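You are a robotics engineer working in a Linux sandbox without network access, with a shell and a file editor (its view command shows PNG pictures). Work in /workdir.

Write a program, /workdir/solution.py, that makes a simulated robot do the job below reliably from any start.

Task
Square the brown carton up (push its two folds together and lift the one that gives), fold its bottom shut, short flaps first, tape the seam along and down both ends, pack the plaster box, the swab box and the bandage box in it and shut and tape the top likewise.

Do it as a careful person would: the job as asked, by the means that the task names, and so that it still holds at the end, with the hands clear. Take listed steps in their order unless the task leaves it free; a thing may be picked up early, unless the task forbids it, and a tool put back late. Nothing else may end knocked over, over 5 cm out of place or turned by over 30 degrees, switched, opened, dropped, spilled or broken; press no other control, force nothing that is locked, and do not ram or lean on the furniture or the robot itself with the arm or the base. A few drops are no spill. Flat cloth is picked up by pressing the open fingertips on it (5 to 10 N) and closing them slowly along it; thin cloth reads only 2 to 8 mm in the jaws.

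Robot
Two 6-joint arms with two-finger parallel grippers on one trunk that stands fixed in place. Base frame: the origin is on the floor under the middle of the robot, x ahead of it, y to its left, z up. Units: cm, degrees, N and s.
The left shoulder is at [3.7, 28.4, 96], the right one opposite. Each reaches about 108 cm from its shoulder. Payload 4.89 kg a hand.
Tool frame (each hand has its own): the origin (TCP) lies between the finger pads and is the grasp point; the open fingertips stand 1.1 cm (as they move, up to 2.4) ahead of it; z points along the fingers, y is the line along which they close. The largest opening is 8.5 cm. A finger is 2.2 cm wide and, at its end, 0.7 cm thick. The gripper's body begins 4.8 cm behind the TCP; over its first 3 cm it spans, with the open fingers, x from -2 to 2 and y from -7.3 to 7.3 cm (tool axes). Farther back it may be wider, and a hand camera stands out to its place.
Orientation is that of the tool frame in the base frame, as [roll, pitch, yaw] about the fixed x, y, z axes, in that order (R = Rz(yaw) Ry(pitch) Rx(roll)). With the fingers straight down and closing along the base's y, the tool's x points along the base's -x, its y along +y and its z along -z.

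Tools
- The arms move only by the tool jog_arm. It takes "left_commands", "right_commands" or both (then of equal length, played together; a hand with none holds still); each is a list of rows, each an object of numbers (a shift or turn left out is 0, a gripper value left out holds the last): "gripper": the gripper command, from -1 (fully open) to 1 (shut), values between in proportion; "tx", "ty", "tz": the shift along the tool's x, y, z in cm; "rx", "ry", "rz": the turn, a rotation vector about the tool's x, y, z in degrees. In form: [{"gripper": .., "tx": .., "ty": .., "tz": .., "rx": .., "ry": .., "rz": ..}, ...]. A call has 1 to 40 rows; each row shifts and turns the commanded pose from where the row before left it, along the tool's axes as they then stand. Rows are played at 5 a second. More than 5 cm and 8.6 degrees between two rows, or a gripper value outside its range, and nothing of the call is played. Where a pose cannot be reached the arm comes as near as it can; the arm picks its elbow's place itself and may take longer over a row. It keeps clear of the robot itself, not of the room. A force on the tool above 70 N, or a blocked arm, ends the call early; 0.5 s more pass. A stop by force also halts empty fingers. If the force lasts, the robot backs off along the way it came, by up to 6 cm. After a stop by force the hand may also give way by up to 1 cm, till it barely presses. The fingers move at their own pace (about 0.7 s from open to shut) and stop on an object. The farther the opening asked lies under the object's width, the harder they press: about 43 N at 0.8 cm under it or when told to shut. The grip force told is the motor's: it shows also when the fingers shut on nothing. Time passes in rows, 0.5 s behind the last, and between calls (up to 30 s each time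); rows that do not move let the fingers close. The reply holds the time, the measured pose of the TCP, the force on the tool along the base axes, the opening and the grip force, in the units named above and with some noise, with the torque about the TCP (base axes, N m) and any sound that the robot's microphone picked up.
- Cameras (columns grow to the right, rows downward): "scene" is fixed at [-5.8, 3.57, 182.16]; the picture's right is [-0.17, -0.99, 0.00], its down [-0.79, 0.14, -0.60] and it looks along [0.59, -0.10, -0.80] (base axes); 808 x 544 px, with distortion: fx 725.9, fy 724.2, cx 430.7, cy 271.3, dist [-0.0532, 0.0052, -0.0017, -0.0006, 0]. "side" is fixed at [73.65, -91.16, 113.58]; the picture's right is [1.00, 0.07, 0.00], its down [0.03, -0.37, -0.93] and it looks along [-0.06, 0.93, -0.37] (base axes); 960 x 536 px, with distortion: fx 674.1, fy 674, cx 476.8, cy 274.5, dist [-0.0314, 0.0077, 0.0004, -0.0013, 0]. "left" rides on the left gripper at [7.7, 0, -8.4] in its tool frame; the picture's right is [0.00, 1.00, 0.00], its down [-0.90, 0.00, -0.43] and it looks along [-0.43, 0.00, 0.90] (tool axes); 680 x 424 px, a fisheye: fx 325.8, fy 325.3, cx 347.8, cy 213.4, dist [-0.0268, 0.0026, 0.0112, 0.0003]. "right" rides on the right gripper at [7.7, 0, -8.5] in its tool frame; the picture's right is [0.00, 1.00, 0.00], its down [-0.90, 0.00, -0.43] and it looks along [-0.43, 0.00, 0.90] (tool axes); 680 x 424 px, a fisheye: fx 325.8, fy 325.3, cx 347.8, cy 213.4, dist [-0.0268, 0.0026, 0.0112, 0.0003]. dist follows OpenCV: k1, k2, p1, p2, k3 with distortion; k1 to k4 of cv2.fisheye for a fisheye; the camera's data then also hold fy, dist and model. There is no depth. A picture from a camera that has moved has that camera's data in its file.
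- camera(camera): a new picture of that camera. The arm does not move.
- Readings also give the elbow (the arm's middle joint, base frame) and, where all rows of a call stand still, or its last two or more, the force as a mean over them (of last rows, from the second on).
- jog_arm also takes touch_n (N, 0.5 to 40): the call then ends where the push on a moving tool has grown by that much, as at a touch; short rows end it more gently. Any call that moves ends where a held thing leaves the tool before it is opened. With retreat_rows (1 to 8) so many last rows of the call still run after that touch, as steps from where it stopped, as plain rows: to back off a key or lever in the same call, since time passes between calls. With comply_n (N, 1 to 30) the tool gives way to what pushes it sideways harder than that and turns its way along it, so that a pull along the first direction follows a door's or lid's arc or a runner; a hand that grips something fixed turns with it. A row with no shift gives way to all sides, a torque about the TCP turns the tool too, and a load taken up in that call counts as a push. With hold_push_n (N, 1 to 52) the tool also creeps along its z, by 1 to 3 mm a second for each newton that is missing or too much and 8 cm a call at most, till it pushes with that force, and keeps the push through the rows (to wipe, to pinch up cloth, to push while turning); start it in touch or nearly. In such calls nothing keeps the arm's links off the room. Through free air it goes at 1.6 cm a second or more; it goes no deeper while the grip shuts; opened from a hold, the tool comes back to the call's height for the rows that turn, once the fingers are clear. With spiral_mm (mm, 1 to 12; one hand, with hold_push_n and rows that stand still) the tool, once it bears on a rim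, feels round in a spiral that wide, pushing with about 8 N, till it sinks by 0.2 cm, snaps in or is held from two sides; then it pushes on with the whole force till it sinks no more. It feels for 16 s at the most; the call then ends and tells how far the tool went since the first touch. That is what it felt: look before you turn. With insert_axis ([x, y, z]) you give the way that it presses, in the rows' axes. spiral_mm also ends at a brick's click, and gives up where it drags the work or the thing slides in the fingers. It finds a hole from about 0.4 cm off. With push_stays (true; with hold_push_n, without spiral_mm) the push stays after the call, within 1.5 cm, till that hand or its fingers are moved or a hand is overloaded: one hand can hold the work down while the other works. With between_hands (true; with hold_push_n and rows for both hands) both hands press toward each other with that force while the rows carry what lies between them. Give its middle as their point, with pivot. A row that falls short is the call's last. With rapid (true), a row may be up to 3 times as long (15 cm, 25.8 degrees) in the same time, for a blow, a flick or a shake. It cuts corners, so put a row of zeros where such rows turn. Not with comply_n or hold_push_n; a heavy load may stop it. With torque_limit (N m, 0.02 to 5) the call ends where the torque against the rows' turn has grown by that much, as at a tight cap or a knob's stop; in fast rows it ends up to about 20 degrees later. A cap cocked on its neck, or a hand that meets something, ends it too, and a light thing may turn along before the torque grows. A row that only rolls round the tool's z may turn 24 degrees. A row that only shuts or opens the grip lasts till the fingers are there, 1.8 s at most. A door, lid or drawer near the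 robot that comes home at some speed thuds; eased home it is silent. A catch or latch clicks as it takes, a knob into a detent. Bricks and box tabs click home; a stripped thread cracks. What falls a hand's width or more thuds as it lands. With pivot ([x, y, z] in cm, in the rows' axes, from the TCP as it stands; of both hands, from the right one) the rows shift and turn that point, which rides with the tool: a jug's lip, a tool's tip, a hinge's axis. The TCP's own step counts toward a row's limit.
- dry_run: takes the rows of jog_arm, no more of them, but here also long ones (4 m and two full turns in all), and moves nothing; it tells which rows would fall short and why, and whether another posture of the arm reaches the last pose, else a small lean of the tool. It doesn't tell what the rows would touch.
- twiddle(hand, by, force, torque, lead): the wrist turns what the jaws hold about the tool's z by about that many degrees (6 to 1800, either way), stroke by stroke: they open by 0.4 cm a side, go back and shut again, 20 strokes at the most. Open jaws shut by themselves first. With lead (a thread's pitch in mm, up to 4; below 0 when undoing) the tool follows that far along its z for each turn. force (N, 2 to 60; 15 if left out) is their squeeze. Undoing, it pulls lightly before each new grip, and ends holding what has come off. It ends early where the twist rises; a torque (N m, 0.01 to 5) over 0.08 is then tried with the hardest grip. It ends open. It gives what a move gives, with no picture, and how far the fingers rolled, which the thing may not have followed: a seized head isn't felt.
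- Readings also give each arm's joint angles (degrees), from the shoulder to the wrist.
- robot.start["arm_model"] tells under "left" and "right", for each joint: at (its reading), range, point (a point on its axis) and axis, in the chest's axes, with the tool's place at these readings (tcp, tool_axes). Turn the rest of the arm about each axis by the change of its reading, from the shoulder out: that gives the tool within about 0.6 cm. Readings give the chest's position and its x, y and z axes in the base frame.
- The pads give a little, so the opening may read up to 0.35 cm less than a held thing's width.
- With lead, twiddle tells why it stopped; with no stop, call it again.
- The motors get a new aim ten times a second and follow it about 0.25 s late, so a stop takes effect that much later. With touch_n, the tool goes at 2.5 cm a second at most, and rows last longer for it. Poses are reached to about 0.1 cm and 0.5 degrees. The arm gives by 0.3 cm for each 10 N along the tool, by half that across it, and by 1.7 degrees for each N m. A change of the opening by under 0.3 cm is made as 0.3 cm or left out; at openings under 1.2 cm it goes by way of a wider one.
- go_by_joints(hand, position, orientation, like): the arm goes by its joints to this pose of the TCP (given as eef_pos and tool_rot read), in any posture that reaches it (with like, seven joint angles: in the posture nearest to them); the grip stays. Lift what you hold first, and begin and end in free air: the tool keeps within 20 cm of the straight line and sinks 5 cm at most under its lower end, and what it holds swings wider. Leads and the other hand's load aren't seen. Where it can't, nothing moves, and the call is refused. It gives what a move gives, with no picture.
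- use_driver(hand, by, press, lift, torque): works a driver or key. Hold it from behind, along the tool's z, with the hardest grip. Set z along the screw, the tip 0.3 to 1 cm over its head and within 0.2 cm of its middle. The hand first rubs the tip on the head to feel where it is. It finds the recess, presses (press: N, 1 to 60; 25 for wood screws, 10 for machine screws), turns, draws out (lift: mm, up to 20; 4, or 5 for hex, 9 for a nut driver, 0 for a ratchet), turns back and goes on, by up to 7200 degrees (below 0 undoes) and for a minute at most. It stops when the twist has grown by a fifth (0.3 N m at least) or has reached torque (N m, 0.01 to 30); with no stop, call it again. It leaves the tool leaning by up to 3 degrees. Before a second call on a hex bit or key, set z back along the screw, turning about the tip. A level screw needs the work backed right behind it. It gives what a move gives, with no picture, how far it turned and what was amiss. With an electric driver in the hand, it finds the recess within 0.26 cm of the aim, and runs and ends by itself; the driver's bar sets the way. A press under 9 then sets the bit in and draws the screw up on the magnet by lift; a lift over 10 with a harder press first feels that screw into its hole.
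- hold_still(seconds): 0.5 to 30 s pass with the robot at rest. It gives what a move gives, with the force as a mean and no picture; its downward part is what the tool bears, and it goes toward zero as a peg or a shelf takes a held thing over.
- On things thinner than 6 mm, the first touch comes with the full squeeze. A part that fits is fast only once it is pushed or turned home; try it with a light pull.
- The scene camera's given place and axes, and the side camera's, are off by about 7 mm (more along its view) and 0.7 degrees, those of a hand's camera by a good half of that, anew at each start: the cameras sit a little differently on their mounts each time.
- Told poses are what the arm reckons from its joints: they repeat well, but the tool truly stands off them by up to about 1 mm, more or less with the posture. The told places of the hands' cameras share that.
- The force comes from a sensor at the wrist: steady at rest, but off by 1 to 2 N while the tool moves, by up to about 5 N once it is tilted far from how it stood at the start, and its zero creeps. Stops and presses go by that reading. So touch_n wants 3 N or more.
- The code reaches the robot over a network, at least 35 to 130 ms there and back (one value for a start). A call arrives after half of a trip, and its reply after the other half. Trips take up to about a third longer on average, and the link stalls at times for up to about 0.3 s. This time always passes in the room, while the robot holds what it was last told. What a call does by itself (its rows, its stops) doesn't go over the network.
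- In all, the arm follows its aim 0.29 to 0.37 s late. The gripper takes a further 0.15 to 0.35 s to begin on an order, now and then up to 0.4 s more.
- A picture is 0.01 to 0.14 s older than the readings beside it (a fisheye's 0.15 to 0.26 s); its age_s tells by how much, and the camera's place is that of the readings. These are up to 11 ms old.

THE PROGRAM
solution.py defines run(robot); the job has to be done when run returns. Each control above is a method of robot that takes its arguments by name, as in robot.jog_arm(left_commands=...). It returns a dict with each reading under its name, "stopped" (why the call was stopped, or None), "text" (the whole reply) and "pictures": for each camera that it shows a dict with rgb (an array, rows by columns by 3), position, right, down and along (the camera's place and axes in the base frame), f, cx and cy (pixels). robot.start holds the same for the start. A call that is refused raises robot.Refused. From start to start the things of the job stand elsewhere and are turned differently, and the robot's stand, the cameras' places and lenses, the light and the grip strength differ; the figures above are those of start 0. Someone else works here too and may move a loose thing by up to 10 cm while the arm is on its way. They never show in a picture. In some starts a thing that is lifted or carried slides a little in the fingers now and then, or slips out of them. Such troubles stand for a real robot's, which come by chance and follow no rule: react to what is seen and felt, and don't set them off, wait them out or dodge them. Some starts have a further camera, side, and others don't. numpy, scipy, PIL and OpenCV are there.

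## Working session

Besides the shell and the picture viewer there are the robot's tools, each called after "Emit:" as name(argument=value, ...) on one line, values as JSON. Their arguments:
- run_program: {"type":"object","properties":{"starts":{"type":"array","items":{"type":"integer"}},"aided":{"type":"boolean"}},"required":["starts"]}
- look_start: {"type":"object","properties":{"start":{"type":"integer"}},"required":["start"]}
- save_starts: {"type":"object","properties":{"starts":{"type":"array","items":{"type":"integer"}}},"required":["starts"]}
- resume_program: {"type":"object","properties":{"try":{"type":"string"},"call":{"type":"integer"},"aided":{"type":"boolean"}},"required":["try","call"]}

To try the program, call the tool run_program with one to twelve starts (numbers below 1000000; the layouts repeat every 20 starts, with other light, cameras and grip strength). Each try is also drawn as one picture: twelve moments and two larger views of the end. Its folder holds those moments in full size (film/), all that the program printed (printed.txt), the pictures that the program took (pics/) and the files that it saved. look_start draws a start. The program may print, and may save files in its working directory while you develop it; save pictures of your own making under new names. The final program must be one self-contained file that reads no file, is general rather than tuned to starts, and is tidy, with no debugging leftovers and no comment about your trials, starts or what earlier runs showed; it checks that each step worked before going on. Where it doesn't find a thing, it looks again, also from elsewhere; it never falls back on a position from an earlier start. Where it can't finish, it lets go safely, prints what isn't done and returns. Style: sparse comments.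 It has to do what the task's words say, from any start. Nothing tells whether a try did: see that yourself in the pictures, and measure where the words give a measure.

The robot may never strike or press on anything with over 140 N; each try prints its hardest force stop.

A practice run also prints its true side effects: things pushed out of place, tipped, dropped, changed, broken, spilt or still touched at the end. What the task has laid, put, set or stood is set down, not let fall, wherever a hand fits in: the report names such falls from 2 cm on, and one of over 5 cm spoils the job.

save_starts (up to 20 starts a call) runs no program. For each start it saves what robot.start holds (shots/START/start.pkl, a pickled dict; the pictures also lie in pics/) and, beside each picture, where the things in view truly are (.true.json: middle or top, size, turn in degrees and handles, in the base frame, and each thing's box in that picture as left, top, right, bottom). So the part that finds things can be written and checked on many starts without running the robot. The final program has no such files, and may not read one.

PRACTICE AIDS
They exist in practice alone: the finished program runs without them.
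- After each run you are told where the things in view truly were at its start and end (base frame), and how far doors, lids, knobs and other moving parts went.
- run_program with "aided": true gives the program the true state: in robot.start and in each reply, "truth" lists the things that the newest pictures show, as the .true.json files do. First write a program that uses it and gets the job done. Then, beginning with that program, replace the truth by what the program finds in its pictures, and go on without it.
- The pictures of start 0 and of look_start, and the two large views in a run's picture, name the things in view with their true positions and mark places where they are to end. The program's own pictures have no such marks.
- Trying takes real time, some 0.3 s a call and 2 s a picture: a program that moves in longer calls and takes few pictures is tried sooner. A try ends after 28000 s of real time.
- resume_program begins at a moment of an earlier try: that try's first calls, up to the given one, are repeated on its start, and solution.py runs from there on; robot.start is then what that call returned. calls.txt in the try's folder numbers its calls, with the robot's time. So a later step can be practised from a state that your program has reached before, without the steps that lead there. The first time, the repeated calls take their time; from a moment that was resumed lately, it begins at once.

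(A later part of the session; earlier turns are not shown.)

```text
truly, at the start (base frame, cm): brown carton middle [65.0, -7.1, 72.2], turned -45.0 degrees; plaster box middle [43.1, 3.3, 73.6], turned -44.0 degrees; brown carton inside top [62.0, -10.1, 79.8], turned -45.0 degrees; swab box middle [52.0, 8.6, 73.9], turned 106.0 degrees; bandage box middle [60.0, 17.1, 73.8], turned -28.0 degrees; brown carton front bottom flap middle [58.9, -13.2, 72.2], turned to 0.0 degrees (shut 90.0, open 0.0); brown carton left bottom flap middle [56.7, -10.5, 72.8], turned to 0.0 degrees (shut 90.0, open 0.0); brown carton back bottom flap middle [69.5, -23.8, 73.1], turned to 0.0 degrees (shut 90.0, open 0.0); brown carton right bottom flap middle [72.3, -26.0, 72.4], turned to -0.0 degrees (shut 90.0, open 0.0); brown carton left wall middle [62.5, -4.6, 72.8], turned to 2.0 degrees (shut 90.0, open 0.0); brown carton back wall middle [75.6, -17.7, 73.1], turned to 178.0 degrees (shut 90.0, open 0.0); brown carton right wall middle [78.1, -20.2, 72.4], turned to 2.0 degrees (shut 90.0, open 0.0); brown carton left top flap middle [68.4, 1.2, 72.8], turned to 0.0 degrees (shut 90.0, open 0.0); brown carton front top flap middle [71.1, -1.0, 72.2], turned to 0.0 degrees (shut 90.0, open 0.0); brown carton back top flap middle [81.7, -11.6, 73.1], turned to 0.0 degrees (shut 90.0, open 0.0); brown carton right top flap middle [83.9, -14.4, 72.4], turned to -0.0 degrees (shut 90.0, open 0.0)
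truly, at the end (base frame, cm): brown carton middle [67.1, -5.3, 77.0], turned -44.0 degrees; plaster box middle [65.5, -14.6, 74.3], turned -44.0 degrees; brown carton inside top [61.7, -10.8, 72.8], turned -44.0 degrees; swab box middle [58.3, -7.5, 74.6], turned -44.0 degrees; bandage box middle [65.0, -14.0, 77.7], turned -44.0 degrees; brown carton right top flap middle [67.1, -16.1, 81.4], turned to 90.0 degrees (shut 90.0, open 0.0); brown carton left top flap middle [56.6, -5.7, 81.4], turned to 90.0 degrees (shut 90.0, open 0.0); brown carton left wall middle [53.8, -3.2, 77.0], turned to 88.6 degrees (shut 90.0, open 0.0); brown carton right wall middle [69.9, -18.7, 77.0], turned to 88.6 degrees (shut 90.0, open 0.0); brown carton back top flap middle [59.3, -13.8, 81.8], turned to 90.0 degrees (shut 90.0, open 0.0); brown carton front top flap middle [64.4, -8.0, 81.8], turned to 90.3 degrees (shut 90.0, open 0.0); brown carton right bottom flap middle [67.1, -16.1, 72.5], turned to 89.7 degrees (shut 90.0, open 0.0); brown carton left bottom flap middle [56.6, -5.7, 72.5], turned to 89.7 degrees (shut 90.0, open 0.0); brown carton back wall middle [56.6, -16.6, 77.0], turned to 91.4 degrees (shut 90.0, open 0.0); red tape gun middle [96.6, -32.2, 74.9], turned 45.0 degrees; brown carton back bottom flap middle [59.3, -13.8, 72.2], turned to 90.0 degrees (shut 90.0, open 0.0)
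truly, parts that move: brown carton front bottom flap turns from 90 (shut) to 0 (open) degrees: 0 at the start, -1.4 to 90.6 on the way, 90 at the end; brown carton left bottom flap turns from 90 (shut) to 0 (open) degrees: 0 at the start, 0 to 101.3 on the way, 89.7 at the end; brown carton back bottom flap turns from 90 (shut) to 0 (open) degrees: 0 at the start, -2.2 to 90.3 on the way, 90 at the end; brown carton right bottom flap turns from 90 (shut) to 0 (open) degrees: -0 at the start, -0 to 93.9 on the way, 89.7 at the end; brown carton left wall turns from 90 (shut) to 0 (open) degrees: 2 at the start, 2 to 134.3 on the way, 88.6 at the end; brown carton back wall turns from 90 (shut) to 0 (open) degrees: 178 at the start, 45.7 to 178 on the way, 91.4 at the end; brown carton right wall turns from 90 (shut) to 0 (open) degrees: 2 at the start, 2 to 134.3 on the way, 88.6 at the end; brown carton left top flap turns from 90 (shut) to 0 (open) degrees: 0 at the start, 0 to 98.8 on the way, 90 at the end
The carton is packed, and taped at both ends.
646.6 shut

start 66: the program ran to its end; ended at 576 s after 220 calls; force stops 0; side effects: none; picture: runs/047_start66/film.png
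truly, at the start (base frame, cm): brown carton middle [71.4, -2.4, 72.2], turned -50.0 degrees; plaster box middle [41.8, 16.6, 73.6], turned -44.0 degrees; brown carton inside top [68.2, -5.1, 79.8], turned -50.0 degrees; swab box middle [49.7, 25.5, 73.9], turned -54.0 degrees; bandage box middle [64.3, 27.5, 73.8], turned -132.0 degrees; brown carton front bottom flap middle [64.8, -7.9, 72.2], turned to 0.0 degrees (shut 90.0, open 0.0); brown carton left bottom flap middle [62.8, -5.0, 72.8], turned to 0.0 degrees (shut 90.0, open 0.0); brown carton back bottom flap middle [74.4, -19.5, 73.1], turned to 0.0 degrees (shut 90.0, open 0.0); brown carton right bottom flap middle [76.9, -21.9, 72.4], turned to -0.0 degrees (shut 90.0, open 0.0); brown carton left wall middle [69.2, 0.3, 72.8], turned to 2.0 degrees (shut 90.0, open 0.0); brown carton back wall middle [81.0, -14.0, 73.1], turned to 178.0 degrees (shut 90.0, open 0.0); brown carton right wall middle [83.3, -16.7, 72.4], turned to 2.0 degrees (shut 90.0, open 0.0); brown carton left top flap middle [75.5, 5.5, 72.8], turned to 0.0 degrees (shut 90.0, open 0.0); brown carton front top flap middle [78.1, 3.1, 72.2], turned to 0.0 degrees (shut 90.0, open 0.0); brown carton back top flap middle [87.6, -8.4, 73.1], turned to 0.0 degrees (shut 90.0, open 0.0); brown carton right top flap middle [89.6, -11.4, 72.4], turned to -0.0 degrees (shut 90.0, open 0.0)
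truly, at the end (base frame, cm): brown carton middle [71.1, 1.6, 77.0], turned -45.0 degrees; plaster box middle [69.5, -7.7, 74.3], turned -44.0 degrees; brown carton inside top [65.7, -3.9, 72.8], turned -45.0 degrees; swab box middle [62.3, -0.6, 74.6], turned -44.0 degrees; bandage box middle [69.0, -7.3, 77.7], turned 137.0 degrees; brown carton left top flap middle [60.5, 1.3, 81.4], turned to 90.0 degrees (shut 90.0, open 0.0); brown carton right top flap middle [70.9, -9.1, 81.4], turned to 90.0 degrees (shut 90.0, open 0.0); brown carton left wall middle [57.8, 4.0, 77.0], turned to 89.6 degrees (shut 90.0, open 0.0); brown carton right wall middle [73.7, -11.8, 77.0], turned to 89.6 degrees (shut 90.0, open 0.0); brown carton back top flap middle [63.0, -6.7, 81.8], turned to 90.1 degrees (shut 90.0, open 0.0); brown carton front top flap middle [68.4, -1.1, 81.8], turned to 90.3 degrees (shut 90.0, open 0.0); brown carton left bottom flap middle [60.5, 1.3, 72.5], turned to 89.7 degrees (shut 90.0, open 0.0); brown carton back wall middle [60.3, -9.4, 77.0], turned to 90.4 degrees (shut 90.0, open 0.0); brown carton right bottom flap middle [70.9, -9.1, 72.5], turned to 89.7 degrees (shut 90.0, open 0.0); brown carton back bottom flap middle [63.0, -6.7, 72.2], turned to 90.0 degrees (shut 90.0, open 0.0); brown carton front bottom flap middle [68.4, -1.1, 72.2], turned to 90.0 degrees (shut 90.0, open 0.0)
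truly, parts that move: brown carton front bottom flap turns from 90 (shut) to 0 (open) degrees: 0 at the start, -1.4 to 90.5 on the way, 90 at the end; brown carton left bottom flap turns from 90 (shut) to 0 (open) degrees: 0 at the start, 0 to 99.5 on the way, 89.7 at the end; brown carton back bottom flap turns from 90 (shut) to 0 (open) degrees: 0 at the start, -3.5 to 90.3 on the way, 90 at the end; brown carton right bottom flap turns from 90 (shut) to 0 (open) degrees: -0 at the start, -0 to 92.7 on the way, 89.7 at the end; brown carton left wall turns from 90 (shut) to 0 (open) degrees: 2 at the start, 2 to 134.9 on the way, 89.6 at the end; brown carton back wall turns from 90 (shut) to 0 (open) degrees: 178 at the start, 45.1 to 178 on the way, 90.4 at the end; brown carton right wall turns from 90 (shut) to 0 (open) degrees: 2 at the start, 2 to 134.9 on the way, 89.6 at the end; brown carton left top flap turns from 90 (shut) to 0 (open) degrees: 0 at the start, 0 to 97.9 on the way, 90 at the end
The carton is packed, and taped at both ends.
576.1 shut

start 70: the program ran to its end; ended at 579 s after 221 calls; force stops 0; side effects: none; picture: runs/047_start70/film.png
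truly, at the start (base frame, cm): brown carton middle [65.0, 0.0, 72.2], turned -45.0 degrees; plaster box middle [41.9, 10.7, 73.6], turned 55.0 degrees; brown carton inside top [62.0, -3.0, 79.8], turned -45.0 degrees; swab box middle [47.2, 21.5, 73.9], turned -87.0 degrees; bandage box middle [55.5, 26.5, 73.8], turned -45.0 degrees; brown carton left bottom flap middle [56.7, -3.4, 72.8], turned to 0.0 degrees (shut 90.0, open 0.0); brown carton front bottom flap middle [58.9, -6.1, 72.2], turned to 0.0 degrees (shut 90.0, open 0.0); brown carton back bottom flap middle [69.5, -16.7, 73.1], turned to 0.0 degrees (shut 90.0, open 0.0); brown carton left wall middle [62.5, 2.4, 72.8], turned to 2.0 degrees (shut 90.0, open 0.0); brown carton right bottom flap middle [72.3, -18.9, 72.4], turned to -0.0 degrees (shut 90.0, open 0.0); brown carton back wall middle [75.6, -10.6, 73.1], turned to 178.0 degrees (shut 90.0, open 0.0); brown carton right wall middle [78.1, -13.1, 72.4], turned to 2.0 degrees (shut 90.0, open 0.0); brown carton left top flap middle [68.4, 8.3, 72.8], turned to 0.0 degrees (shut 90.0, open 0.0); brown carton front top flap middle [71.1, 6.1, 72.2], turned to 0.0 degrees (shut 90.0, open 0.0); brown carton back top flap middle [81.7, -4.5, 73.1], turned to 0.0 degrees (shut 90.0, open 0.0); brown carton right top flap middle [83.9, -7.3, 72.4], turned to -0.0 degrees (shut 90.0, open 0.0)
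truly, at the end (base frame, cm): brown carton middle [69.3, 1.3, 77.0], turned -33.0 degrees; plaster box middle [69.5, -8.1, 74.3], turned -34.0 degrees; brown carton inside top [65.1, -5.2, 72.8], turned -33.0 degrees; swab box middle [61.2, -2.1, 74.6], turned 146.0 degrees; bandage box middle [69.2, -7.6, 77.7], turned -33.0 degrees; brown carton left top flap middle [58.9, -1.2, 81.4], turned to 90.0 degrees (shut 90.0, open 0.0); brown carton right top flap middle [71.3, -9.2, 81.4], turned to 90.0 degrees (shut 90.0, open 0.0); brown carton left wall middle [55.7, 0.9, 77.0], turned to 89.9 degrees (shut 90.0, open 0.0); brown carton right wall middle [74.5, -11.3, 77.0], turned to 89.9 degrees (shut 90.0, open 0.0); brown carton back top flap middle [63.0, -8.4, 81.8], turned to 90.1 degrees (shut 90.0, open 0.0); brown carton front top flap middle [67.2, -1.9, 81.8], turned to 90.3 degrees (shut 90.0, open 0.0); brown carton back wall middle [60.9, -11.6, 77.0], turned to 90.1 degrees (shut 90.0, open 0.0); brown carton left bottom flap middle [58.9, -1.2, 72.5], turned to 89.7 degrees (shut 90.0, open 0.0); brown carton right bottom flap middle [71.3, -9.2, 72.5], turned to 89.7 degrees (shut 90.0, open 0.0); red tape gun middle [96.0, -26.0, 74.9], turned 44.0 degrees; brown carton back bottom flap middle [63.0, -8.4, 72.2], turned to 90.0 degrees (shut 90.0, open 0.0)
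truly, parts that move: brown carton left bottom flap turns from 90 (shut) to 0 (open) degrees: 0 at the start, 0 to 100 on the way, 89.7 at the end; brown carton front bottom flap turns from 90 (shut) to 0 (open) degrees: 0 at the start, -1.5 to 90.5 on the way, 90 at the end; brown carton back bottom flap turns from 90 (shut) to 0 (open) degrees: 0 at the start, -6.1 to 90.3 on the way, 90 at the end; brown carton left wall turns from 90 (shut) to 0 (open) degrees: 2 at the start, 2 to 134.8 on the way, 89.9 at the end; brown carton right bottom flap turns from 90 (shut) to 0 (open) degrees: -0 at the start, -0 to 92.6 on the way, 89.7 at the end; brown carton back wall turns from 90 (shut) to 0 (open) degrees: 178 at the start, 45.2 to 178 on the way, 90.1 at the end; brown carton right wall turns from 90 (shut) to 0 (open) degrees: 2 at the start, 2 to 134.8 on the way, 89.9 at the end; brown carton left top flap turns from 90 (shut) to 0 (open) degrees: 0 at the start, 0 to 97.2 on the way, 90 at the end
The carton is packed, and taped at both ends.
579.2 shut

start 71: the program ran to its end; ended at 590 s after 221 calls; force stops 0; side effects: none; picture: runs/047_start71/film.png
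truly, at the start (base frame, cm): brown carton middle [68.1, -10.5, 72.2], turned -45.0 degrees; plaster box middle [41.5, 4.3, 73.6], turned 129.0 degrees; brown carton inside top [65.1, -13.5, 79.8], turned -45.0 degrees; swab box middle [45.9, 14.4, 73.9], turned -44.0 degrees; bandage box middle [60.9, 18.6, 73.8], turned -77.0 degrees; carton leaflet middle [86.5, 2.9, 85.3], turned -43.0 degrees; brown carton left bottom flap middle [59.8, -13.8, 72.8], turned to 0.0 degrees (shut 90.0, open 0.0); brown carton front bottom flap middle [62.0, -16.6, 72.2], turned to 0.0 degrees (shut 90.0, open 0.0); brown carton left top flap middle [71.5, -2.2, 72.8], turned to 0.0 degrees (shut 90.0, open 0.0); brown carton left wall middle [65.6, -8.0, 72.8], turned to 2.0 degrees (shut 90.0, open 0.0); brown carton front top flap middle [74.2, -4.4, 72.2], turned to 0.0 degrees (shut 90.0, open 0.0); brown carton back bottom flap middle [72.6, -27.2, 73.1], turned to 0.0 degrees (shut 90.0, open 0.0); brown carton right bottom flap middle [75.3, -29.4, 72.4], turned to -0.0 degrees (shut 90.0, open 0.0); brown carton back wall middle [78.7, -21.1, 73.1], turned to 178.0 degrees (shut 90.0, open 0.0); brown carton right wall middle [81.2, -23.6, 72.4], turned to 2.0 degrees (shut 90.0, open 0.0)
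truly, at the end (base frame, cm): brown carton middle [64.4, -6.2, 77.0], turned -41.0 degrees; plaster box middle [63.2, -15.7, 74.3], turned 139.0 degrees; brown carton inside top [59.4, -11.9, 72.8], turned -41.0 degrees; swab box middle [56.0, -8.9, 74.6], turned -41.0 degrees; bandage box middle [63.0, -15.1, 77.7], turned 139.0 degrees; brown carton left top flap middle [54.0, -7.1, 81.4], turned to 90.0 degrees (shut 90.0, open 0.0); brown carton right top flap middle [64.9, -17.0, 81.4], turned to 90.0 degrees (shut 90.0, open 0.0); brown carton left wall middle [51.1, -4.6, 77.0], turned to 88.7 degrees (shut 90.0, open 0.0); brown carton right wall middle [67.8, -19.5, 77.0], turned to 88.7 degrees (shut 90.0, open 0.0); brown carton back top flap middle [57.0, -15.0, 81.8], turned to 90.1 degrees (shut 90.0, open 0.0); brown carton front top flap middle [61.9, -9.0, 81.8], turned to 90.3 degrees (shut 90.0, open 0.0); brown carton left bottom flap middle [54.0, -7.1, 72.5], turned to 89.7 degrees (shut 90.0, open 0.0); brown carton back wall middle [54.5, -17.9, 77.0], turned to 91.3 degrees (shut 90.0, open 0.0); brown carton front bottom flap middle [61.9, -9.0, 72.2], turned to 90.0 degrees (shut 90.0, open 0.0); brown carton back bottom flap middle [57.0, -15.0, 72.2], turned to 90.0 degrees (shut 90.0, open 0.0); red tape gun middle [99.5, -34.0, 74.9], turned 66.0 degrees
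truly, parts that move: brown carton left bottom flap turns from 90 (shut) to 0 (open) degrees: 0 at the start, 0 to 100.9 on the way, 89.7 at the end; brown carton front bottom flap turns from 90 (shut) to 0 (open) degrees: 0 at the start, -1.5 to 90.6 on the way, 90 at the end; brown carton left top flap turns from 90 (shut) to 0 (open) degrees: 0 at the start, 0 to 96.7 on the way, 90 at the end; brown carton left wall turns from 90 (shut) to 0 (open) degrees: 2 at the start, 2 to 134.4 on the way, 88.7 at the end; brown carton front top flap turns from 90 (shut) to 0 (open) degrees: 0 at the start, -38.3 to 90.3 on the way, 90.3 at the end; brown carton back bottom flap turns from 90 (shut) to 0 (open) degrees: 0 at the start, -2.2 to 90.3 on the way, 90 at the end; brown carton right bottom flap turns from 90 (shut) to 0 (open) degrees: -0 at the start, -0 to 93.5 on the way, 89.7 at the end; brown carton back wall turns from 90 (shut) to 0 (open) degrees: 178 at the start, 45.6 to 178 on the way, 91.3 at the end
The carton is packed, and taped at both ends.
589.7 shut

start 72: the program ran to its end; ended at 668 s after 255 calls; force stops 0; side effects: none; picture: runs/047_start72/film.png
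truly, at the start (base frame, cm): brown carton middle [73.0, -10.3, 72.2], turned -40.0 degrees; plaster box middle [48.7, 4.9, 73.6], turned 133.0 degrees; brown carton inside top [70.3, -13.6, 79.8], turned -40.0 degrees; swab box middle [52.8, 15.5, 73.9], turned 160.0 degrees; bandage box middle [61.1, 23.9, 73.8], turned -98.0 degrees; brown carton left bottom flap middle [65.1, -14.4, 72.8], turned to 0.0 degrees (shut 90.0, open 0.0); brown carton front bottom flap middle [67.5, -17.0, 72.2], turned to 0.0 degrees (shut 90.0, open 0.0); brown carton left wall middle [70.4, -8.1, 72.8], turned to 2.0 degrees (shut 90.0, open 0.0); brown carton back bottom flap middle [79.0, -26.6, 73.1], turned to 0.0 degrees (shut 90.0, open 0.0); brown carton right bottom flap middle [81.9, -28.6, 72.4], turned to -0.0 degrees (shut 90.0, open 0.0); brown carton left top flap middle [75.7, -1.8, 72.8], turned to 0.0 degrees (shut 90.0, open 0.0); brown carton back wall middle [84.5, -20.0, 73.1], turned to 178.0 degrees (shut 90.0, open 0.0); brown carton front top flap middle [78.6, -3.7, 72.2], turned to 0.0 degrees (shut 90.0, open 0.0); brown carton right wall middle [87.2, -22.3, 72.4], turned to 2.0 degrees (shut 90.0, open 0.0); brown carton back top flap middle [90.1, -13.4, 73.1], turned to 0.0 degrees (shut 90.0, open 0.0)
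truly, at the end (base frame, cm): brown carton middle [73.4, -6.7, 77.0], turned -45.0 degrees; plaster box middle [71.7, -15.7, 74.3], turned 136.0 degrees; brown carton inside top [67.9, -12.1, 72.8], turned -45.0 degrees; swab box middle [64.6, -9.1, 74.6], turned -46.0 degrees; bandage box middle [71.3, -15.5, 77.7], turned -45.0 degrees; brown carton left top flap middle [62.9, -7.0, 81.4], turned to 90.0 degrees (shut 90.0, open 0.0); brown carton right top flap middle [73.2, -17.6, 81.4], turned to 90.0 degrees (shut 90.0, open 0.0); brown carton left wall middle [60.2, -4.4, 77.0], turned to 88.4 degrees (shut 90.0, open 0.0); brown carton right wall middle [76.0, -20.2, 77.0], turned to 88.4 degrees (shut 90.0, open 0.0); brown carton back top flap middle [65.5, -15.2, 81.8], turned to 90.0 degrees (shut 90.0, open 0.0); brown carton front top flap middle [70.7, -9.4, 81.8], turned to 90.3 degrees (shut 90.0, open 0.0); brown carton left bottom flap middle [62.9, -7.0, 72.5], turned to 89.7 degrees (shut 90.0, open 0.0); brown carton back wall middle [62.8, -17.8, 77.0], turned to 91.6 degrees (shut 90.0, open 0.0); brown carton right bottom flap middle [73.2, -17.6, 72.5], turned to 89.7 degrees (shut 90.0, open 0.0); brown carton back bottom flap middle [65.5, -15.2, 72.2], turned to 90.0 degrees (shut 90.0, open 0.0); brown carton front bottom flap middle [70.7, -9.4, 72.2], turned to 90.0 degrees (shut 90.0, open 0.0)
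truly, parts that move: brown carton left bottom flap turns from 90 (shut) to 0 (open) degrees: 0 at the start, 0 to 101.2 on the way, 89.7 at the end; brown carton front bottom flap turns from 90 (shut) to 0 (open) degrees: 0 at the start, -1.5 to 90.6 on the way, 90 at the end; brown carton left wall turns from 90 (shut) to 0 (open) degrees: 2 at the start, 2 to 134.7 on the way, 88.4 at the end; brown carton back bottom flap turns from 90 (shut) to 0 (open) degrees: 0 at the start, -3.6 to 90.3 on the way, 90 at the end; brown carton right bottom flap turns from 90 (shut) to 0 (open) degrees: -0 at the start, -0 to 93.5 on the way, 89.7 at the end; brown carton left top flap turns from 90 (shut) to 0 (open) degrees: 0 at the start, 0 to 97.4 on the way, 90 at the end; brown carton back wall turns from 90 (shut) to 0 (open) degrees: 178 at the start, 45.3 to 178 on the way, 91.6 at the end; brown carton front top flap turns from 90 (shut) to 0 (open) degrees: 0 at the start, -39.9 to 90.3 on the way, 90.3 at the end
The carton is packed, and taped at both ends.
667.6 shut

start 76: the program ran to its end; ended at 619 s after 223 calls; force stops 0; side effects: none; picture: runs/047_start76/film.png
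truly, at the start (base frame, cm): brown carton middle [68.6, -3.6, 72.2], turned -45.0 degrees; plaster box middle [44.0, 6.9, 73.6], turned -9.0 degrees; brown carton inside top [65.6, -6.5, 79.8], turned -45.0 degrees; swab box middle [50.3, 18.5, 73.9], turned -106.0 degrees; bandage box middle [57.3, 27.4, 73.8], turned -122.0 degrees; brown carton back bottom flap middle [73.0, -20.3, 73.1], turned to 0.0 degrees (shut 90.0, open 0.0); brown carton right bottom flap middle [75.8, -22.5, 72.4], turned to -0.0 degrees (shut 90.0, open 0.0); brown carton front bottom flap middle [62.4, -9.7, 72.2], turned to 0.0 degrees (shut 90.0, open 0.0); brown carton left bottom flap middle [60.2, -6.9, 72.8], turned to 0.0 degrees (shut 90.0, open 0.0); brown carton back wall middle [79.2, -14.2, 73.1], turned to 178.0 degrees (shut 90.0, open 0.0); brown carton right wall middle [81.7, -16.7, 72.4], turned to 2.0 degrees (shut 90.0, open 0.0); brown carton left wall middle [66.1, -1.1, 72.8], turned to 2.0 degrees (shut 90.0, open 0.0); brown carton back top flap middle [85.3, -8.1, 73.1], turned to 0.0 degrees (shut 90.0, open 0.0); brown carton right top flap middle [87.5, -10.8, 72.4], turned to -0.0 degrees (shut 90.0, open 0.0); brown carton front top flap middle [74.7, 2.5, 72.2], turned to 0.0 degrees (shut 90.0, open 0.0); brown carton left top flap middle [71.9, 4.7, 72.8], turned to 0.0 degrees (shut 90.0, open 0.0)
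truly, at the end (base frame, cm): brown carton middle [71.1, -1.7, 77.0], turned -44.0 degrees; plaster box middle [69.5, -10.6, 74.3], turned -44.0 degrees; brown carton inside top [65.7, -7.2, 72.8], turned -44.0 degrees; swab box middle [62.5, -4.1, 74.6], turned -44.0 degrees; bandage box middle [69.3, -10.9, 77.7], turned 135.0 degrees; brown carton left top flap middle [60.6, -2.1, 81.4], turned to 90.0 degrees (shut 90.0, open 0.0); brown carton right top flap middle [71.0, -12.5, 81.4], turned to 90.0 degrees (shut 90.0, open 0.0); brown carton left wall middle [57.8, 0.5, 77.0], turned to 89.0 degrees (shut 90.0, open 0.0); brown carton right wall middle [73.8, -15.1, 77.0], turned to 89.0 degrees (shut 90.0, open 0.0); brown carton back top flap middle [63.2, -10.1, 81.8], turned to 90.1 degrees (shut 90.0, open 0.0); brown carton front top flap middle [68.4, -4.4, 81.8], turned to 90.3 degrees (shut 90.0, open 0.0); brown carton left bottom flap middle [60.6, -2.1, 72.5], turned to 89.7 degrees (shut 90.0, open 0.0); brown carton back wall middle [60.5, -12.9, 77.0], turned to 91.0 degrees (shut 90.0, open 0.0); brown carton right bottom flap middle [71.0, -12.5, 72.5], turned to 89.7 degrees (shut 90.0, open 0.0); brown carton front bottom flap middle [68.4, -4.4, 72.2], turned to 90.0 degrees (shut 90.0, open 0.0); brown carton back bottom flap middle [63.2, -10.1, 72.2], turned to 90.0 degrees (shut 90.0, open 0.0)
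truly, parts that move: brown carton back bottom flap turns from 90 (shut) to 0 (open) degrees: 0 at the start, -2.2 to 90.3 on the way, 90 at the end; brown carton right bottom flap turns from 90 (shut) to 0 (open) degrees: -0 at the start, -0 to 93.2 on the way, 89.7 at the end; brown carton front bottom flap turns from 90 (shut) to 0 (open) degrees: 0 at the start, -1.4 to 90.5 on the way, 90 at the end; brown carton left bottom flap turns from 90 (shut) to 0 (open) degrees: 0 at the start, 0 to 100.9 on the way, 89.7 at the end; brown carton back wall turns from 90 (shut) to 0 (open) degrees: 178 at the start, 45.1 to 178 on the way, 91 at the end; brown carton right wall turns from 90 (shut) to 0 (open) degrees: 2 at the start, 2 to 134.9 on the way, 89 at the end; brown carton left wall turns from 90 (shut) to 0 (open) degrees: 2 at the start, 2 to 134.9 on the way, 89 at the end; brown carton back top flap turns from 90 (shut) to 0 (open) degrees: 0 at the start, -41.3 to 90.3 on the way, 90.1 at the end
The carton is packed, and taped at both ends.
618.4 shut

start 78: the program ran to its end; ended at 721 s after 262 calls; force stops 0; side effects: none; picture: runs/047_start78/film.png
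truly, at the start (base frame, cm): brown carton middle [75.6, -10.6, 72.2], turned -45.0 degrees; plaster box middle [52.7, 2.5, 73.6], turned -45.0 degrees; brown carton inside top [72.6, -13.6, 79.8], turned -45.0 degrees; swab box middle [59.5, 10.3, 73.9], turned 141.0 degrees; bandage box middle [63.1, 19.7, 73.8], turned -144.0 degrees; brown carton back bottom flap middle [80.1, -27.3, 73.1], turned to 0.0 degrees (shut 90.0, open 0.0); brown carton right bottom flap middle [82.9, -29.6, 72.4], turned to -0.0 degrees (shut 90.0, open 0.0); brown carton front bottom flap middle [69.5, -16.7, 72.2], turned to 0.0 degrees (shut 90.0, open 0.0); brown carton left bottom flap middle [67.3, -14.0, 72.8], turned to 0.0 degrees (shut 90.0, open 0.0); brown carton back wall middle [86.2, -21.2, 73.1], turned to 178.0 degrees (shut 90.0, open 0.0); brown carton right wall middle [88.7, -23.7, 72.4], turned to 2.0 degrees (shut 90.0, open 0.0); brown carton left top flap middle [79.0, -2.3, 72.8], turned to 0.0 degrees (shut 90.0, open 0.0); brown carton left wall middle [73.1, -8.2, 72.8], turned to 2.0 degrees (shut 90.0, open 0.0); brown carton front top flap middle [81.7, -4.5, 72.2], turned to 0.0 degrees (shut 90.0, open 0.0); brown carton back top flap middle [92.3, -15.1, 73.1], turned to 0.0 degrees (shut 90.0, open 0.0); brown carton right top flap middle [94.5, -17.9, 72.4], turned to -0.0 degrees (shut 90.0, open 0.0)
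truly, at the end (base frame, cm): brown carton middle [77.5, -10.2, 77.0], turned -45.0 degrees; plaster box middle [76.1, -19.5, 74.3], turned -44.0 degrees; brown carton inside top [72.1, -15.6, 72.8], turned -45.0 degrees; swab box middle [68.9, -12.4, 74.6], turned 135.0 degrees; bandage box middle [75.8, -19.1, 77.7], turned 135.0 degrees; brown carton left top flap middle [67.0, -10.5, 81.4], turned to 90.0 degrees (shut 90.0, open 0.0); brown carton right top flap middle [77.4, -21.0, 81.4], turned to 90.0 degrees (shut 90.0, open 0.0); brown carton left wall middle [64.3, -7.9, 77.0], turned to 88.5 degrees (shut 90.0, open 0.0); brown carton right wall middle [80.2, -23.7, 77.0], turned to 88.5 degrees (shut 90.0, open 0.0); brown carton back top flap middle [69.6, -18.7, 81.8], turned to 90.1 degrees (shut 90.0, open 0.0); brown carton front top flap middle [74.8, -12.9, 81.8], turned to 90.3 degrees (shut 90.0, open 0.0); brown carton left bottom flap middle [67.0, -10.5, 72.5], turned to 89.7 degrees (shut 90.0, open 0.0); brown carton back wall middle [66.9, -21.4, 77.0], turned to 91.5 degrees (shut 90.0, open 0.0); brown carton right bottom flap middle [77.4, -21.0, 72.5], turned to 89.7 degrees (shut 90.0, open 0.0); brown carton front bottom flap middle [74.8, -12.9, 72.2], turned to 90.0 degrees (shut 90.0, open 0.0); brown carton back bottom flap middle [69.6, -18.7, 72.2], turned to 90.0 degrees (shut 90.0, open 0.0)
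truly, parts that move: brown carton back bottom flap turns from 90 (shut) to 0 (open) degrees: 0 at the start, 0 to 90.3 on the way, 90 at the end; brown carton right bottom flap turns from 90 (shut) to 0 (open) degrees: -0 at the start, -0 to 99.1 on the way, 89.7 at the end; brown carton front bottom flap turns from 90 (shut) to 0 (open) degrees: 0 at the start, 0 to 90.9 on the way, 90 at the end; brown carton left bottom flap turns from 90 (shut) to 0 (open) degrees: 0 at the start, 0 to 101.2 on the way, 89.7 at the end; brown carton back wall turns from 90 (shut) to 0 (open) degrees: 178 at the start, 45.2 to 178 on the way, 91.5 at the end; brown carton right wall turns from 90 (shut) to 0 (open) degrees: 2 at the start, 2 to 134.8 on the way, 88.5 at the end; brown carton left top flap turns from 90 (shut) to 0 (open) degrees: 0 at the start, 0 to 97.4 on the way, 90 at the end; brown carton left wall turns from 90 (shut) to 0 (open) degrees: 2 at the start, 2 to 134.8 on the way, 88.5 at the end
The carton is packed, and taped at both ends.
721.0 shut
```

```bash
cd /workdir; cat dev/log.sh; W=230 dev/log.sh 047 63 | tail -32; grep -n "TROUBLE\|DROPPED\|moved\|TAPE" runs/047_start{60,61,62,66,70,71,72,76,78}/log.txt | grep -v "moved brown" | awk '{ if ($0 ~ /TAPE/) {m=9; for(i=2;i<=NF;i++){v=$i; gsub(/[\[\]]/,"",v); if (v ~ /^-?[0-9]/ && v+0<m) m=v+0}; if (m<0.2) print $1, "min", m} else print substr($0,1,150)}'
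```

```text
#!/bin/bash
# dev/log.sh RUN START [from] [to]
f=/workdir/runs/$1_start$2/log.txt
sed -n "/${3:-.}/,/${4:-ZZZZ}/p" $f | sed -E "s/ +/ /g; s/\[ /[/g; s/ \]/]/g; s/'(left|right)': //g; s/np.float64//g; s/'//g; s/, /,/g" | cut -c1-${W:-170}
SEE #3 leaflet at [55. -23.3] -90 0.57 
SEE #5 leaflet at [0. 0.] 0 29.0 
SEE #5 red tape gun at [33.4 -4.6] 82 err [-0.41 0.14] 0.8 0.92 
SEE #5 plaster box at [-36.7 -23.7] 167 err [0.09 -0.65] 0.0 0.75 
SEE #5 swab box at [-30.5 -13.] 0 err [0.13 -0.06] -3.0 0.73 
SEE #5 bandage box at [-35.3 -2.] 75 err [0.07 0.12] 1.0 0.7 
SEE #7 carton at [-9.1 -13.9] -9 err [-0.04 -0.3] 0.4 [(flat,0.82)] flat 0 rightW=2
ROOM [6.4 -2.1] 0.6
[slid] t=25.2 | l [-14.9 -4.96 30.19] F [-0.4 0.2 -0.5] g 8.51 | r [13.38 -1.89 3.09] F [-3.6 1. 8.1] g 5.09
 moved brown carton [-2.4 -5.7 0.] tilt 0 t None
SEE #9 carton at [-3.4 -16.1] -9 err [-0.01 -0.15] 0.4 [(tube,0.0),(flat,0.82)] flat 0 rightW=2
ROOM None 0.83
table 72.0 seen 72.38 [0. -0.1 1.3]
table 71.96 seen 72.38 [0. 0.3 0.4]
plan square the carton 0.51 {(),(1,0)}
[pushed] t=63.2 | l [-12.66 0.01 1.92] F [-9.6 -0.6 1.3] g 5.05 | r [27.31 0.11 2.5] F [9.1 0.4 -0.2] g 0.0
[raised] t=69.7 | l [-13.11 0. 2.05] F [-2.1 0.4 -1.6] g 5.05 | r [12.72 0.08 17.25] F [2. -0.5 8.] g 0.0
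[on top] t=75.2 | l [-0.32 -0. 17.69] F [-1.1 -1.4 7.] g 5.09 | r [12.76 0.07 17.25] F [3. 0.2 7.8] g 0.0
[peak] t=86.1 | l [-11.1 0.01 13.39] F [-0. -0.4 0.3] g 5.05 | r [15.81 0.01 19.94] F [-0.2 0.6 -0.3] g 0.0
SEE #11 carton at [-2.7 -15.9] -10 err [0.22 0.18] -1.1 [(tube,0.54),(flat,0.0)] tube 90 rightW=88
PLACE 0.08 [-8. -14.1] 48
push 0.25 10.0
[turned 5.4] t=126.4 | l [-13.22 -10.28 13.17] F [-2.6 -3.9 -1.3] g 5.05 | r [0.98 12.19 14.42] F [2.9 4.7 1.7] g 0.0
 moved brown carton [-1.6 1.7 0.] tilt 0 t None
SEE #13 carton at [-3.5 -17.2] 77 err [0.95 -0.45] 37.2 [(standing,0.39)] standing 90 rightW=88
SEE #15 carton at [-8.5 -40.] 2 err [-17.54 -14.7] -38.4 [(standing,0.4)] standing 90 rightW=88
SEE #17 carton at [-8.3 9.1] 2 err [14.05 22.81] -37.5 [(standing,0.41)] standing 90 rightW=88
[failed] t=149.8 | l [-13.95 23.53 41.98] F [-0.6 0.8 -0.9] g 8.51 | r [11.68 -12.85 49.43] F [0.2 0.3 0.] g 8.51
 STATE rightW=88 walls [-0.13 -4.86 7.92] -8.1
FAILED
runs/047_start60/log.txt:30:    moved red tape gun [-25.7  11.4  31.9] tilt 94 t None
runs/047_start60/log.txt:60:    moved plaster box [ 23.6 -20.2   0.7] tilt 0 t None
runs/047_start60/log.txt:67:    moved swab box [  8.1 -19.8   0.7] tilt 0 t None
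runs/047_start60/log.txt:71:    moved bandage box [-1.7  6.2  0. ] tilt 0 t None
runs/047_start60/log.txt:77:    moved bandage box [  1.4 -38.8   3.9] tilt 0 t None
runs/047_start60/log.txt:85:    moved plaster box [1.5 0.7 0. ] tilt 0 t None
runs/047_start60/log.txt:86:    moved bandage box [1.5 0.6 0. ] tilt 0 t None
runs/047_start60/log.txt:90:    moved red tape gun [ 25.5 -11.2 -31.9] tilt 0 t None
runs/047_start60/log.txt:93:    moved red tape gun [-25.6  11.2  24.8] tilt 94 t None
runs/047_start61/log.txt:34:    moved red tape gun [-21.5   6.9  31.2] tilt 90 t None
runs/047_start61/log.txt:61:    moved red tape gun [ 21.   -7.3 -31.2] tilt 0 t None
runs/047_start61/log.txt:66:    moved plaster box [ 33.6 -25.5   0.7] tilt 0 t None
runs/047_start61/log.txt:73:    moved swab box [ 13.2 -25.2   0.7] tilt 0 t None
runs/047_start61/log.txt:82:    moved bandage box [ 13.  -39.9   3.9] tilt 0 t None
runs/047_start61/log.txt:89:    moved plaster box [1.3 0.4 0. ] tilt 0 t None
runs/047_start61/log.txt:90:    moved bandage box [1.3 0.4 0. ] tilt 0 t None
runs/047_start61/log.txt:96:    moved red tape gun [-20.2   9.3  24.4] tilt 91 t None
runs/047_start61/log.txt:112:    moved red tape gun [ 20.3  -9.4 -24.4] tilt 0 t None
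runs/047_start62/log.txt:35:    moved red tape gun [-23.5   8.8  31.9] tilt 92 t None
runs/047_start62/log.txt:71:    moved plaster box [ 20.7 -18.2   0.7] tilt 0 t None
runs/047_start62/log.txt:78:    moved swab box [  5.7 -15.7   0.7] tilt 0 t None
runs/047_start62/log.txt:85:    moved bandage box [  3.6 -31.5   3.9] tilt 0 t None
runs/047_start62/log.txt:92:    moved plaster box [1.4 0.4 0. ] tilt 0 t None
runs/047_start62/log.txt:93:    moved bandage box [1.4 0.4 0. ] tilt 0 t None
runs/047_start62/log.txt:97:    moved red tape gun [ 23.4  -8.3 -31.9] tilt 0 t None
runs/047_start62/log.txt:100:    moved red tape gun [-22.4   9.7  24.6] tilt 92 t None
runs/047_start62/log.txt:115:    moved red tape gun [ 22.6  -9.5 -24.6] tilt 0 t None
runs/047_start66/log.txt:30:    moved red tape gun [-26.1   3.5  31.3] tilt 91 t None
runs/047_start66/log.txt:60:    moved plaster box [ 27.1 -23.4   0.7] tilt 0 t None
runs/047_start66/log.txt:67:    moved swab box [ 12.2 -25.    0.7] tilt 0 t None
runs/047_start66/log.txt:74:    moved bandage box [  4.1 -34.    3.9] tilt 0 t None
runs/047_start66/log.txt:81:    moved plaster box [ 0.6 -0.9  0. ] tilt 0 t None
runs/047_start66/log.txt:82:    moved swab box [ 0.3 -1.1  0. ] tilt 0 t None
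runs/047_start66/log.txt:83:    moved bandage box [ 0.6 -0.9  0. ] tilt 0 t None
runs/047_start66/log.txt:87:    moved red tape gun [ 25.5  -3.7 -31.3] tilt 0 t None
runs/047_start66/log.txt:90:    moved red tape gun [-26.7   3.1  24.4] tilt 90 t None
runs/047_start70/log.txt:31:    moved red tape gun [-17.8  10.2  32. ] tilt 90 t None
runs/047_start70/log.txt:61:    moved plaster box [ 25.9 -19.1   0.7] tilt 0 t None
runs/047_start70/log.txt:68:    moved swab box [ 13.1 -22.9   0.7] tilt 0 t None
runs/047_start70/log.txt:75:    moved bandage box [ 12.  -34.4   3.9] tilt 0 t None
runs/047_start70/log.txt:82:    moved plaster box [1.5 0.3 0. ] tilt 0 t None
runs/047_start70/log.txt:83:    moved swab box [ 0.8 -0.7  0. ] tilt 0 t None
runs/047_start70/log.txt:84:    moved bandage box [1.5 0.3 0. ] tilt 0 t None
runs/047_start70/log.txt:88:    moved red tape gun [ 17.4 -10.3 -32. ] tilt 0 t None
runs/047_start70/log.txt:91:    moved red tape gun [-16.8  11.2  24.9] tilt 91 t None
runs/047_start70/log.txt:106:    moved red tape gun [ 16.7 -11.3 -24.9] tilt 0 t None
runs/047_start71/log.txt:34:    moved red tape gun [-26.9  10.   31.4] tilt 93 t None
runs/047_start71/log.txt:63:    moved plaster box [ 20.3 -19.9   0.7] tilt 0 t None
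runs/047_start71/log.txt:70:    moved swab box [  9.4 -22.5   0.7] tilt 0 t None
runs/047_start71/log.txt:77:    moved bandage box [  0.8 -33.6   3.9] tilt 0 t None
runs/047_start71/log.txt:84:    moved plaster box [ 1.2 -0.1  0. ] tilt 0 t None
runs/047_start71/log.txt:85:    moved bandage box [ 1.2 -0.1  0. ] tilt 0 t None
runs/047_start71/log.txt:89:    moved red tape gun [ 26.7 -10.3 -31.4] tilt 0 t None
runs/047_start71/log.txt:92:    moved red tape gun [-26.7  10.8  24.3] tilt 93 t None
runs/047_start72/log.txt:34:    moved red tape gun [-30.    5.7  30.9] tilt 94 t None
runs/047_start72/log.txt:69:    moved plaster box [ 21.7 -20.5   0.7] tilt 0 t None
runs/047_start72/log.txt:76:    moved swab box [ 11.1 -23.9   0.7] tilt 0 t None
runs/047_start72/log.txt:82:[DROPPED] t=477.7 stopped in row 11 (left hand): the held thing left the tool; the commanded pose is now the measured one 
runs/047_start72/log.txt:83:    moved bandage box [  3.1 -13.7   0. ] tilt 0 t None
runs/047_start72/log.txt:91:    moved bandage box [  5.7 -25.6   3.9] tilt 0 t None
runs/047_start72/log.txt:98:    moved plaster box [1.3 0.  0. ] tilt 0 t None
runs/047_start72/log.txt:99:    moved bandage box [ 1.3 -0.1  0. ] tilt 0 t None
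runs/047_start72/log.txt:103:    moved red tape gun [ 29.1  -6.  -31. ] tilt 0 t None
runs/047_start72/log.txt:106:    moved red tape gun [-28.6   7.7  23.8] tilt 103 t None
runs/047_start76/log.txt:32:    moved red tape gun [-22.6   8.8  32.4] tilt 93 t None
runs/047_start76/log.txt:62:    moved plaster box [ 24.1 -17.6   0.7] tilt 0 t None
runs/047_start76/log.txt:69:    moved swab box [ 11.5 -22.1   0.7] tilt 0 t None
runs/047_start76/log.txt:76:    moved bandage box [ 10.6 -38.4   3.9] tilt 0 t None
runs/047_start76/log.txt:83:    moved plaster box [1.3 0.1 0. ] tilt 0 t None
runs/047_start76/log.txt:84:    moved bandage box [1.3 0.1 0. ] tilt 0 t None
runs/047_start76/log.txt:88:    moved red tape gun [ 22.8  -8.7 -32.4] tilt 0 t None
runs/047_start76/log.txt:92:    moved red tape gun [-21.7  10.1  25.4] tilt 93 t None
runs/047_start78/log.txt:34:    moved red tape gun [-23.6   7.3  32.1] tilt 91 t None
runs/047_start78/log.txt:48:[DROPPED] t=265.5 stopped in row 11 (right hand): the held thing left the tool; the commanded pose is now the measured one
runs/047_start78/log.txt:54:    moved red tape gun [ 20.7   4.1 -32.1] tilt 0 t None
runs/047_start78/log.txt:60:    moved red tape gun [ 0.2 -1.1  0. ] tilt 0 t None
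runs/047_start78/log.txt:80:    moved plaster box [ 21.4 -22.2   0.7] tilt 0 t None
runs/047_start78/log.txt:87:    moved swab box [  8.3 -22.    0.7] tilt 0 t None
runs/047_start78/log.txt:94:    moved bandage box [ 10.8 -38.9   3.9] tilt 0 t None
runs/047_start78/log.txt:101:    moved plaster box [1.7 0.2 0. ] tilt 0 t None
runs/047_start78/log.txt:102:    moved swab box [ 0.9 -0.6  0. ] tilt 0 t None
runs/047_start78/log.txt:103:    moved bandage box [1.7 0.1 0. ] tilt 0 t None
runs/047_start78/log.txt:108:    moved red tape gun [ 3.9 -9.9  0. ] tilt 0 t None
runs/047_start78/log.txt:113:    moved red tape gun [-24.3   8.1  25.1] tilt 91 t None
```

View /workdir/runs/047_start63/film.png

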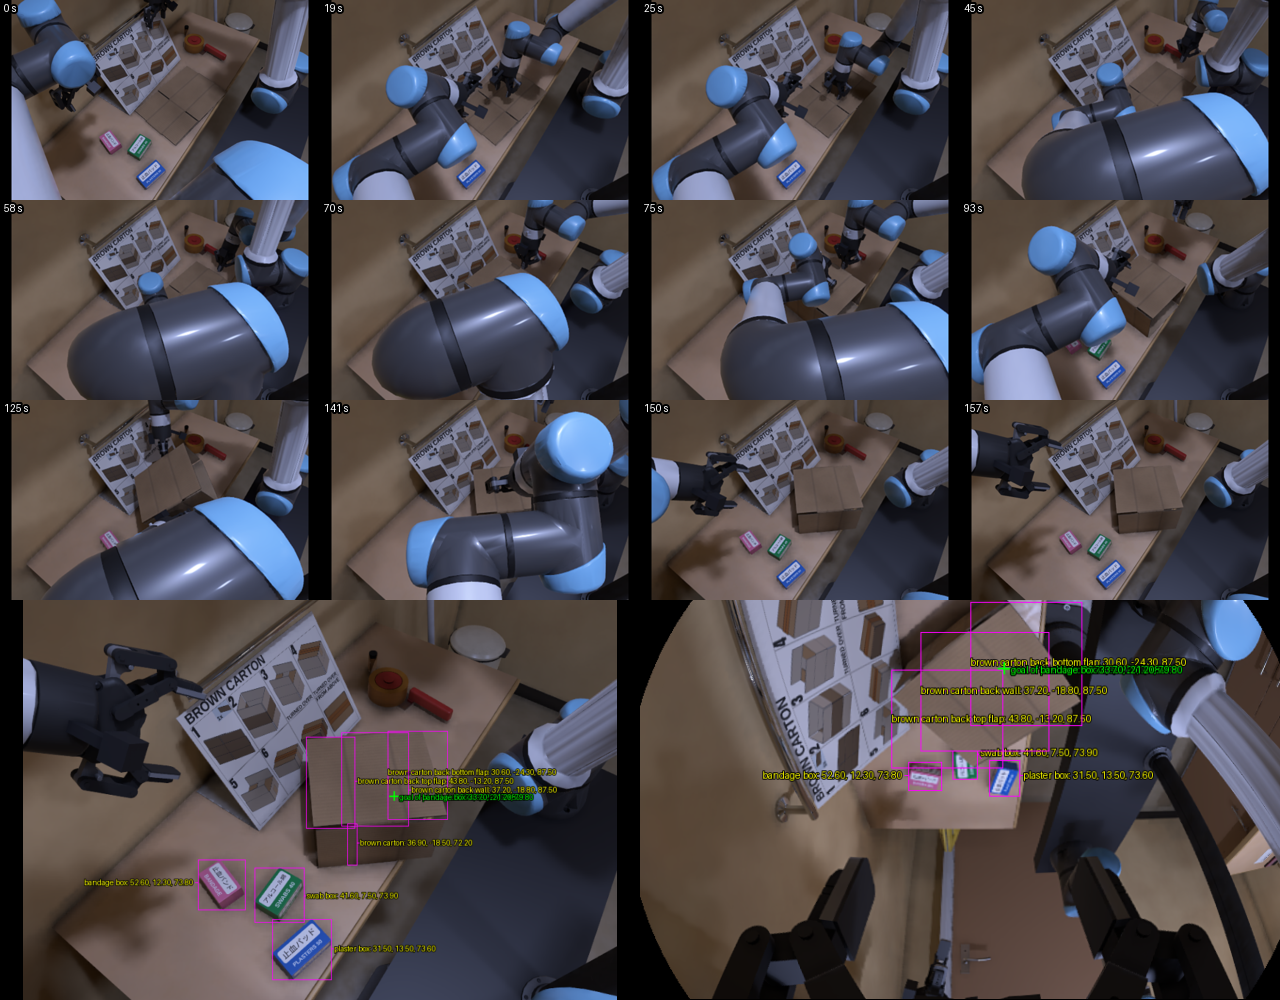

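```bash
cd /workdir && sed -n 30,56p runs/047_start63/calls.txt | cut -c1-260; ls runs/047_start63/film
```

```text
30 89.8 s jog_arm
31 93.2 s jog_arm
32 93.3 s camera
33 93.4 s camera
34 113.0 s jog_arm
35 114.1 s jog_arm
36 115.6 s jog_arm
37 116.9 s jog_arm
38 118.2 s jog_arm
39 124.7 s jog_arm
40 126.4 s jog_arm
41 128.1 s jog_arm
42 133.0 s jog_arm
43 136.3 s jog_arm
44 136.4 s camera
45 136.5 s camera
46 141.2 s jog_arm
47 141.3 s camera
48 141.4 s camera
49 149.8 s jog_arm
50 150.0 s camera
51 150.1 s camera
52 155.0 s camera
53 155.1 s camera
54 155.2 s camera
55 157.3 s jog_arm
00_0s.png
01_19s.png
02_25s.png
03_45s.png
04_58s.png
05_70s.png
06_75s.png
07_93s.png
08_125s.png
09_141s.png
10_150s.png
11_157s.png
```

```bash
cd /workdir && cat runs/047_start63/printed.txt | head; python3 - <<'EOF'
from PIL import Image
import glob
fs=['runs/047_start63/film/08_125s.png']+sorted(glob.glob('runs/047_start63/pics/*.png'))
print([f.split('/')[-1] for f in fs])
sel=[fs[0]]+[f for f in fs if f.split('/')[-1][:3] in ('044','045')]
W=Image.new('RGB',(1500,850))
im=Image.open(sel[0]); W.paste(im,(0,0))
for k,f in enumerate(sel[1:]): W.paste(Image.open(f),(815,424*k))
W.save('v/a.png')
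EOF
```

```text
Stopped: cannot make out the carton. Not done: shut and tape its bottom, turn it over, pack the plaster box, pack the swab box, pack the bandage box, shut and tape its top.
157.3 standing
['08_125s.png', '000_left.png', '000_right.png', '000_scene.png', '000_side.png', '002_left.png', '003_right.png', '006_left.png', '007_right.png', '016_left.png', '017_right.png', '044_left.png', '045_right.png', '059_left.png', '060_right.png', '063_left.png', '064_right.png', '067_left.png', '068_right.png', '069_scene.png', '070_left.png', '071_right.png']
```

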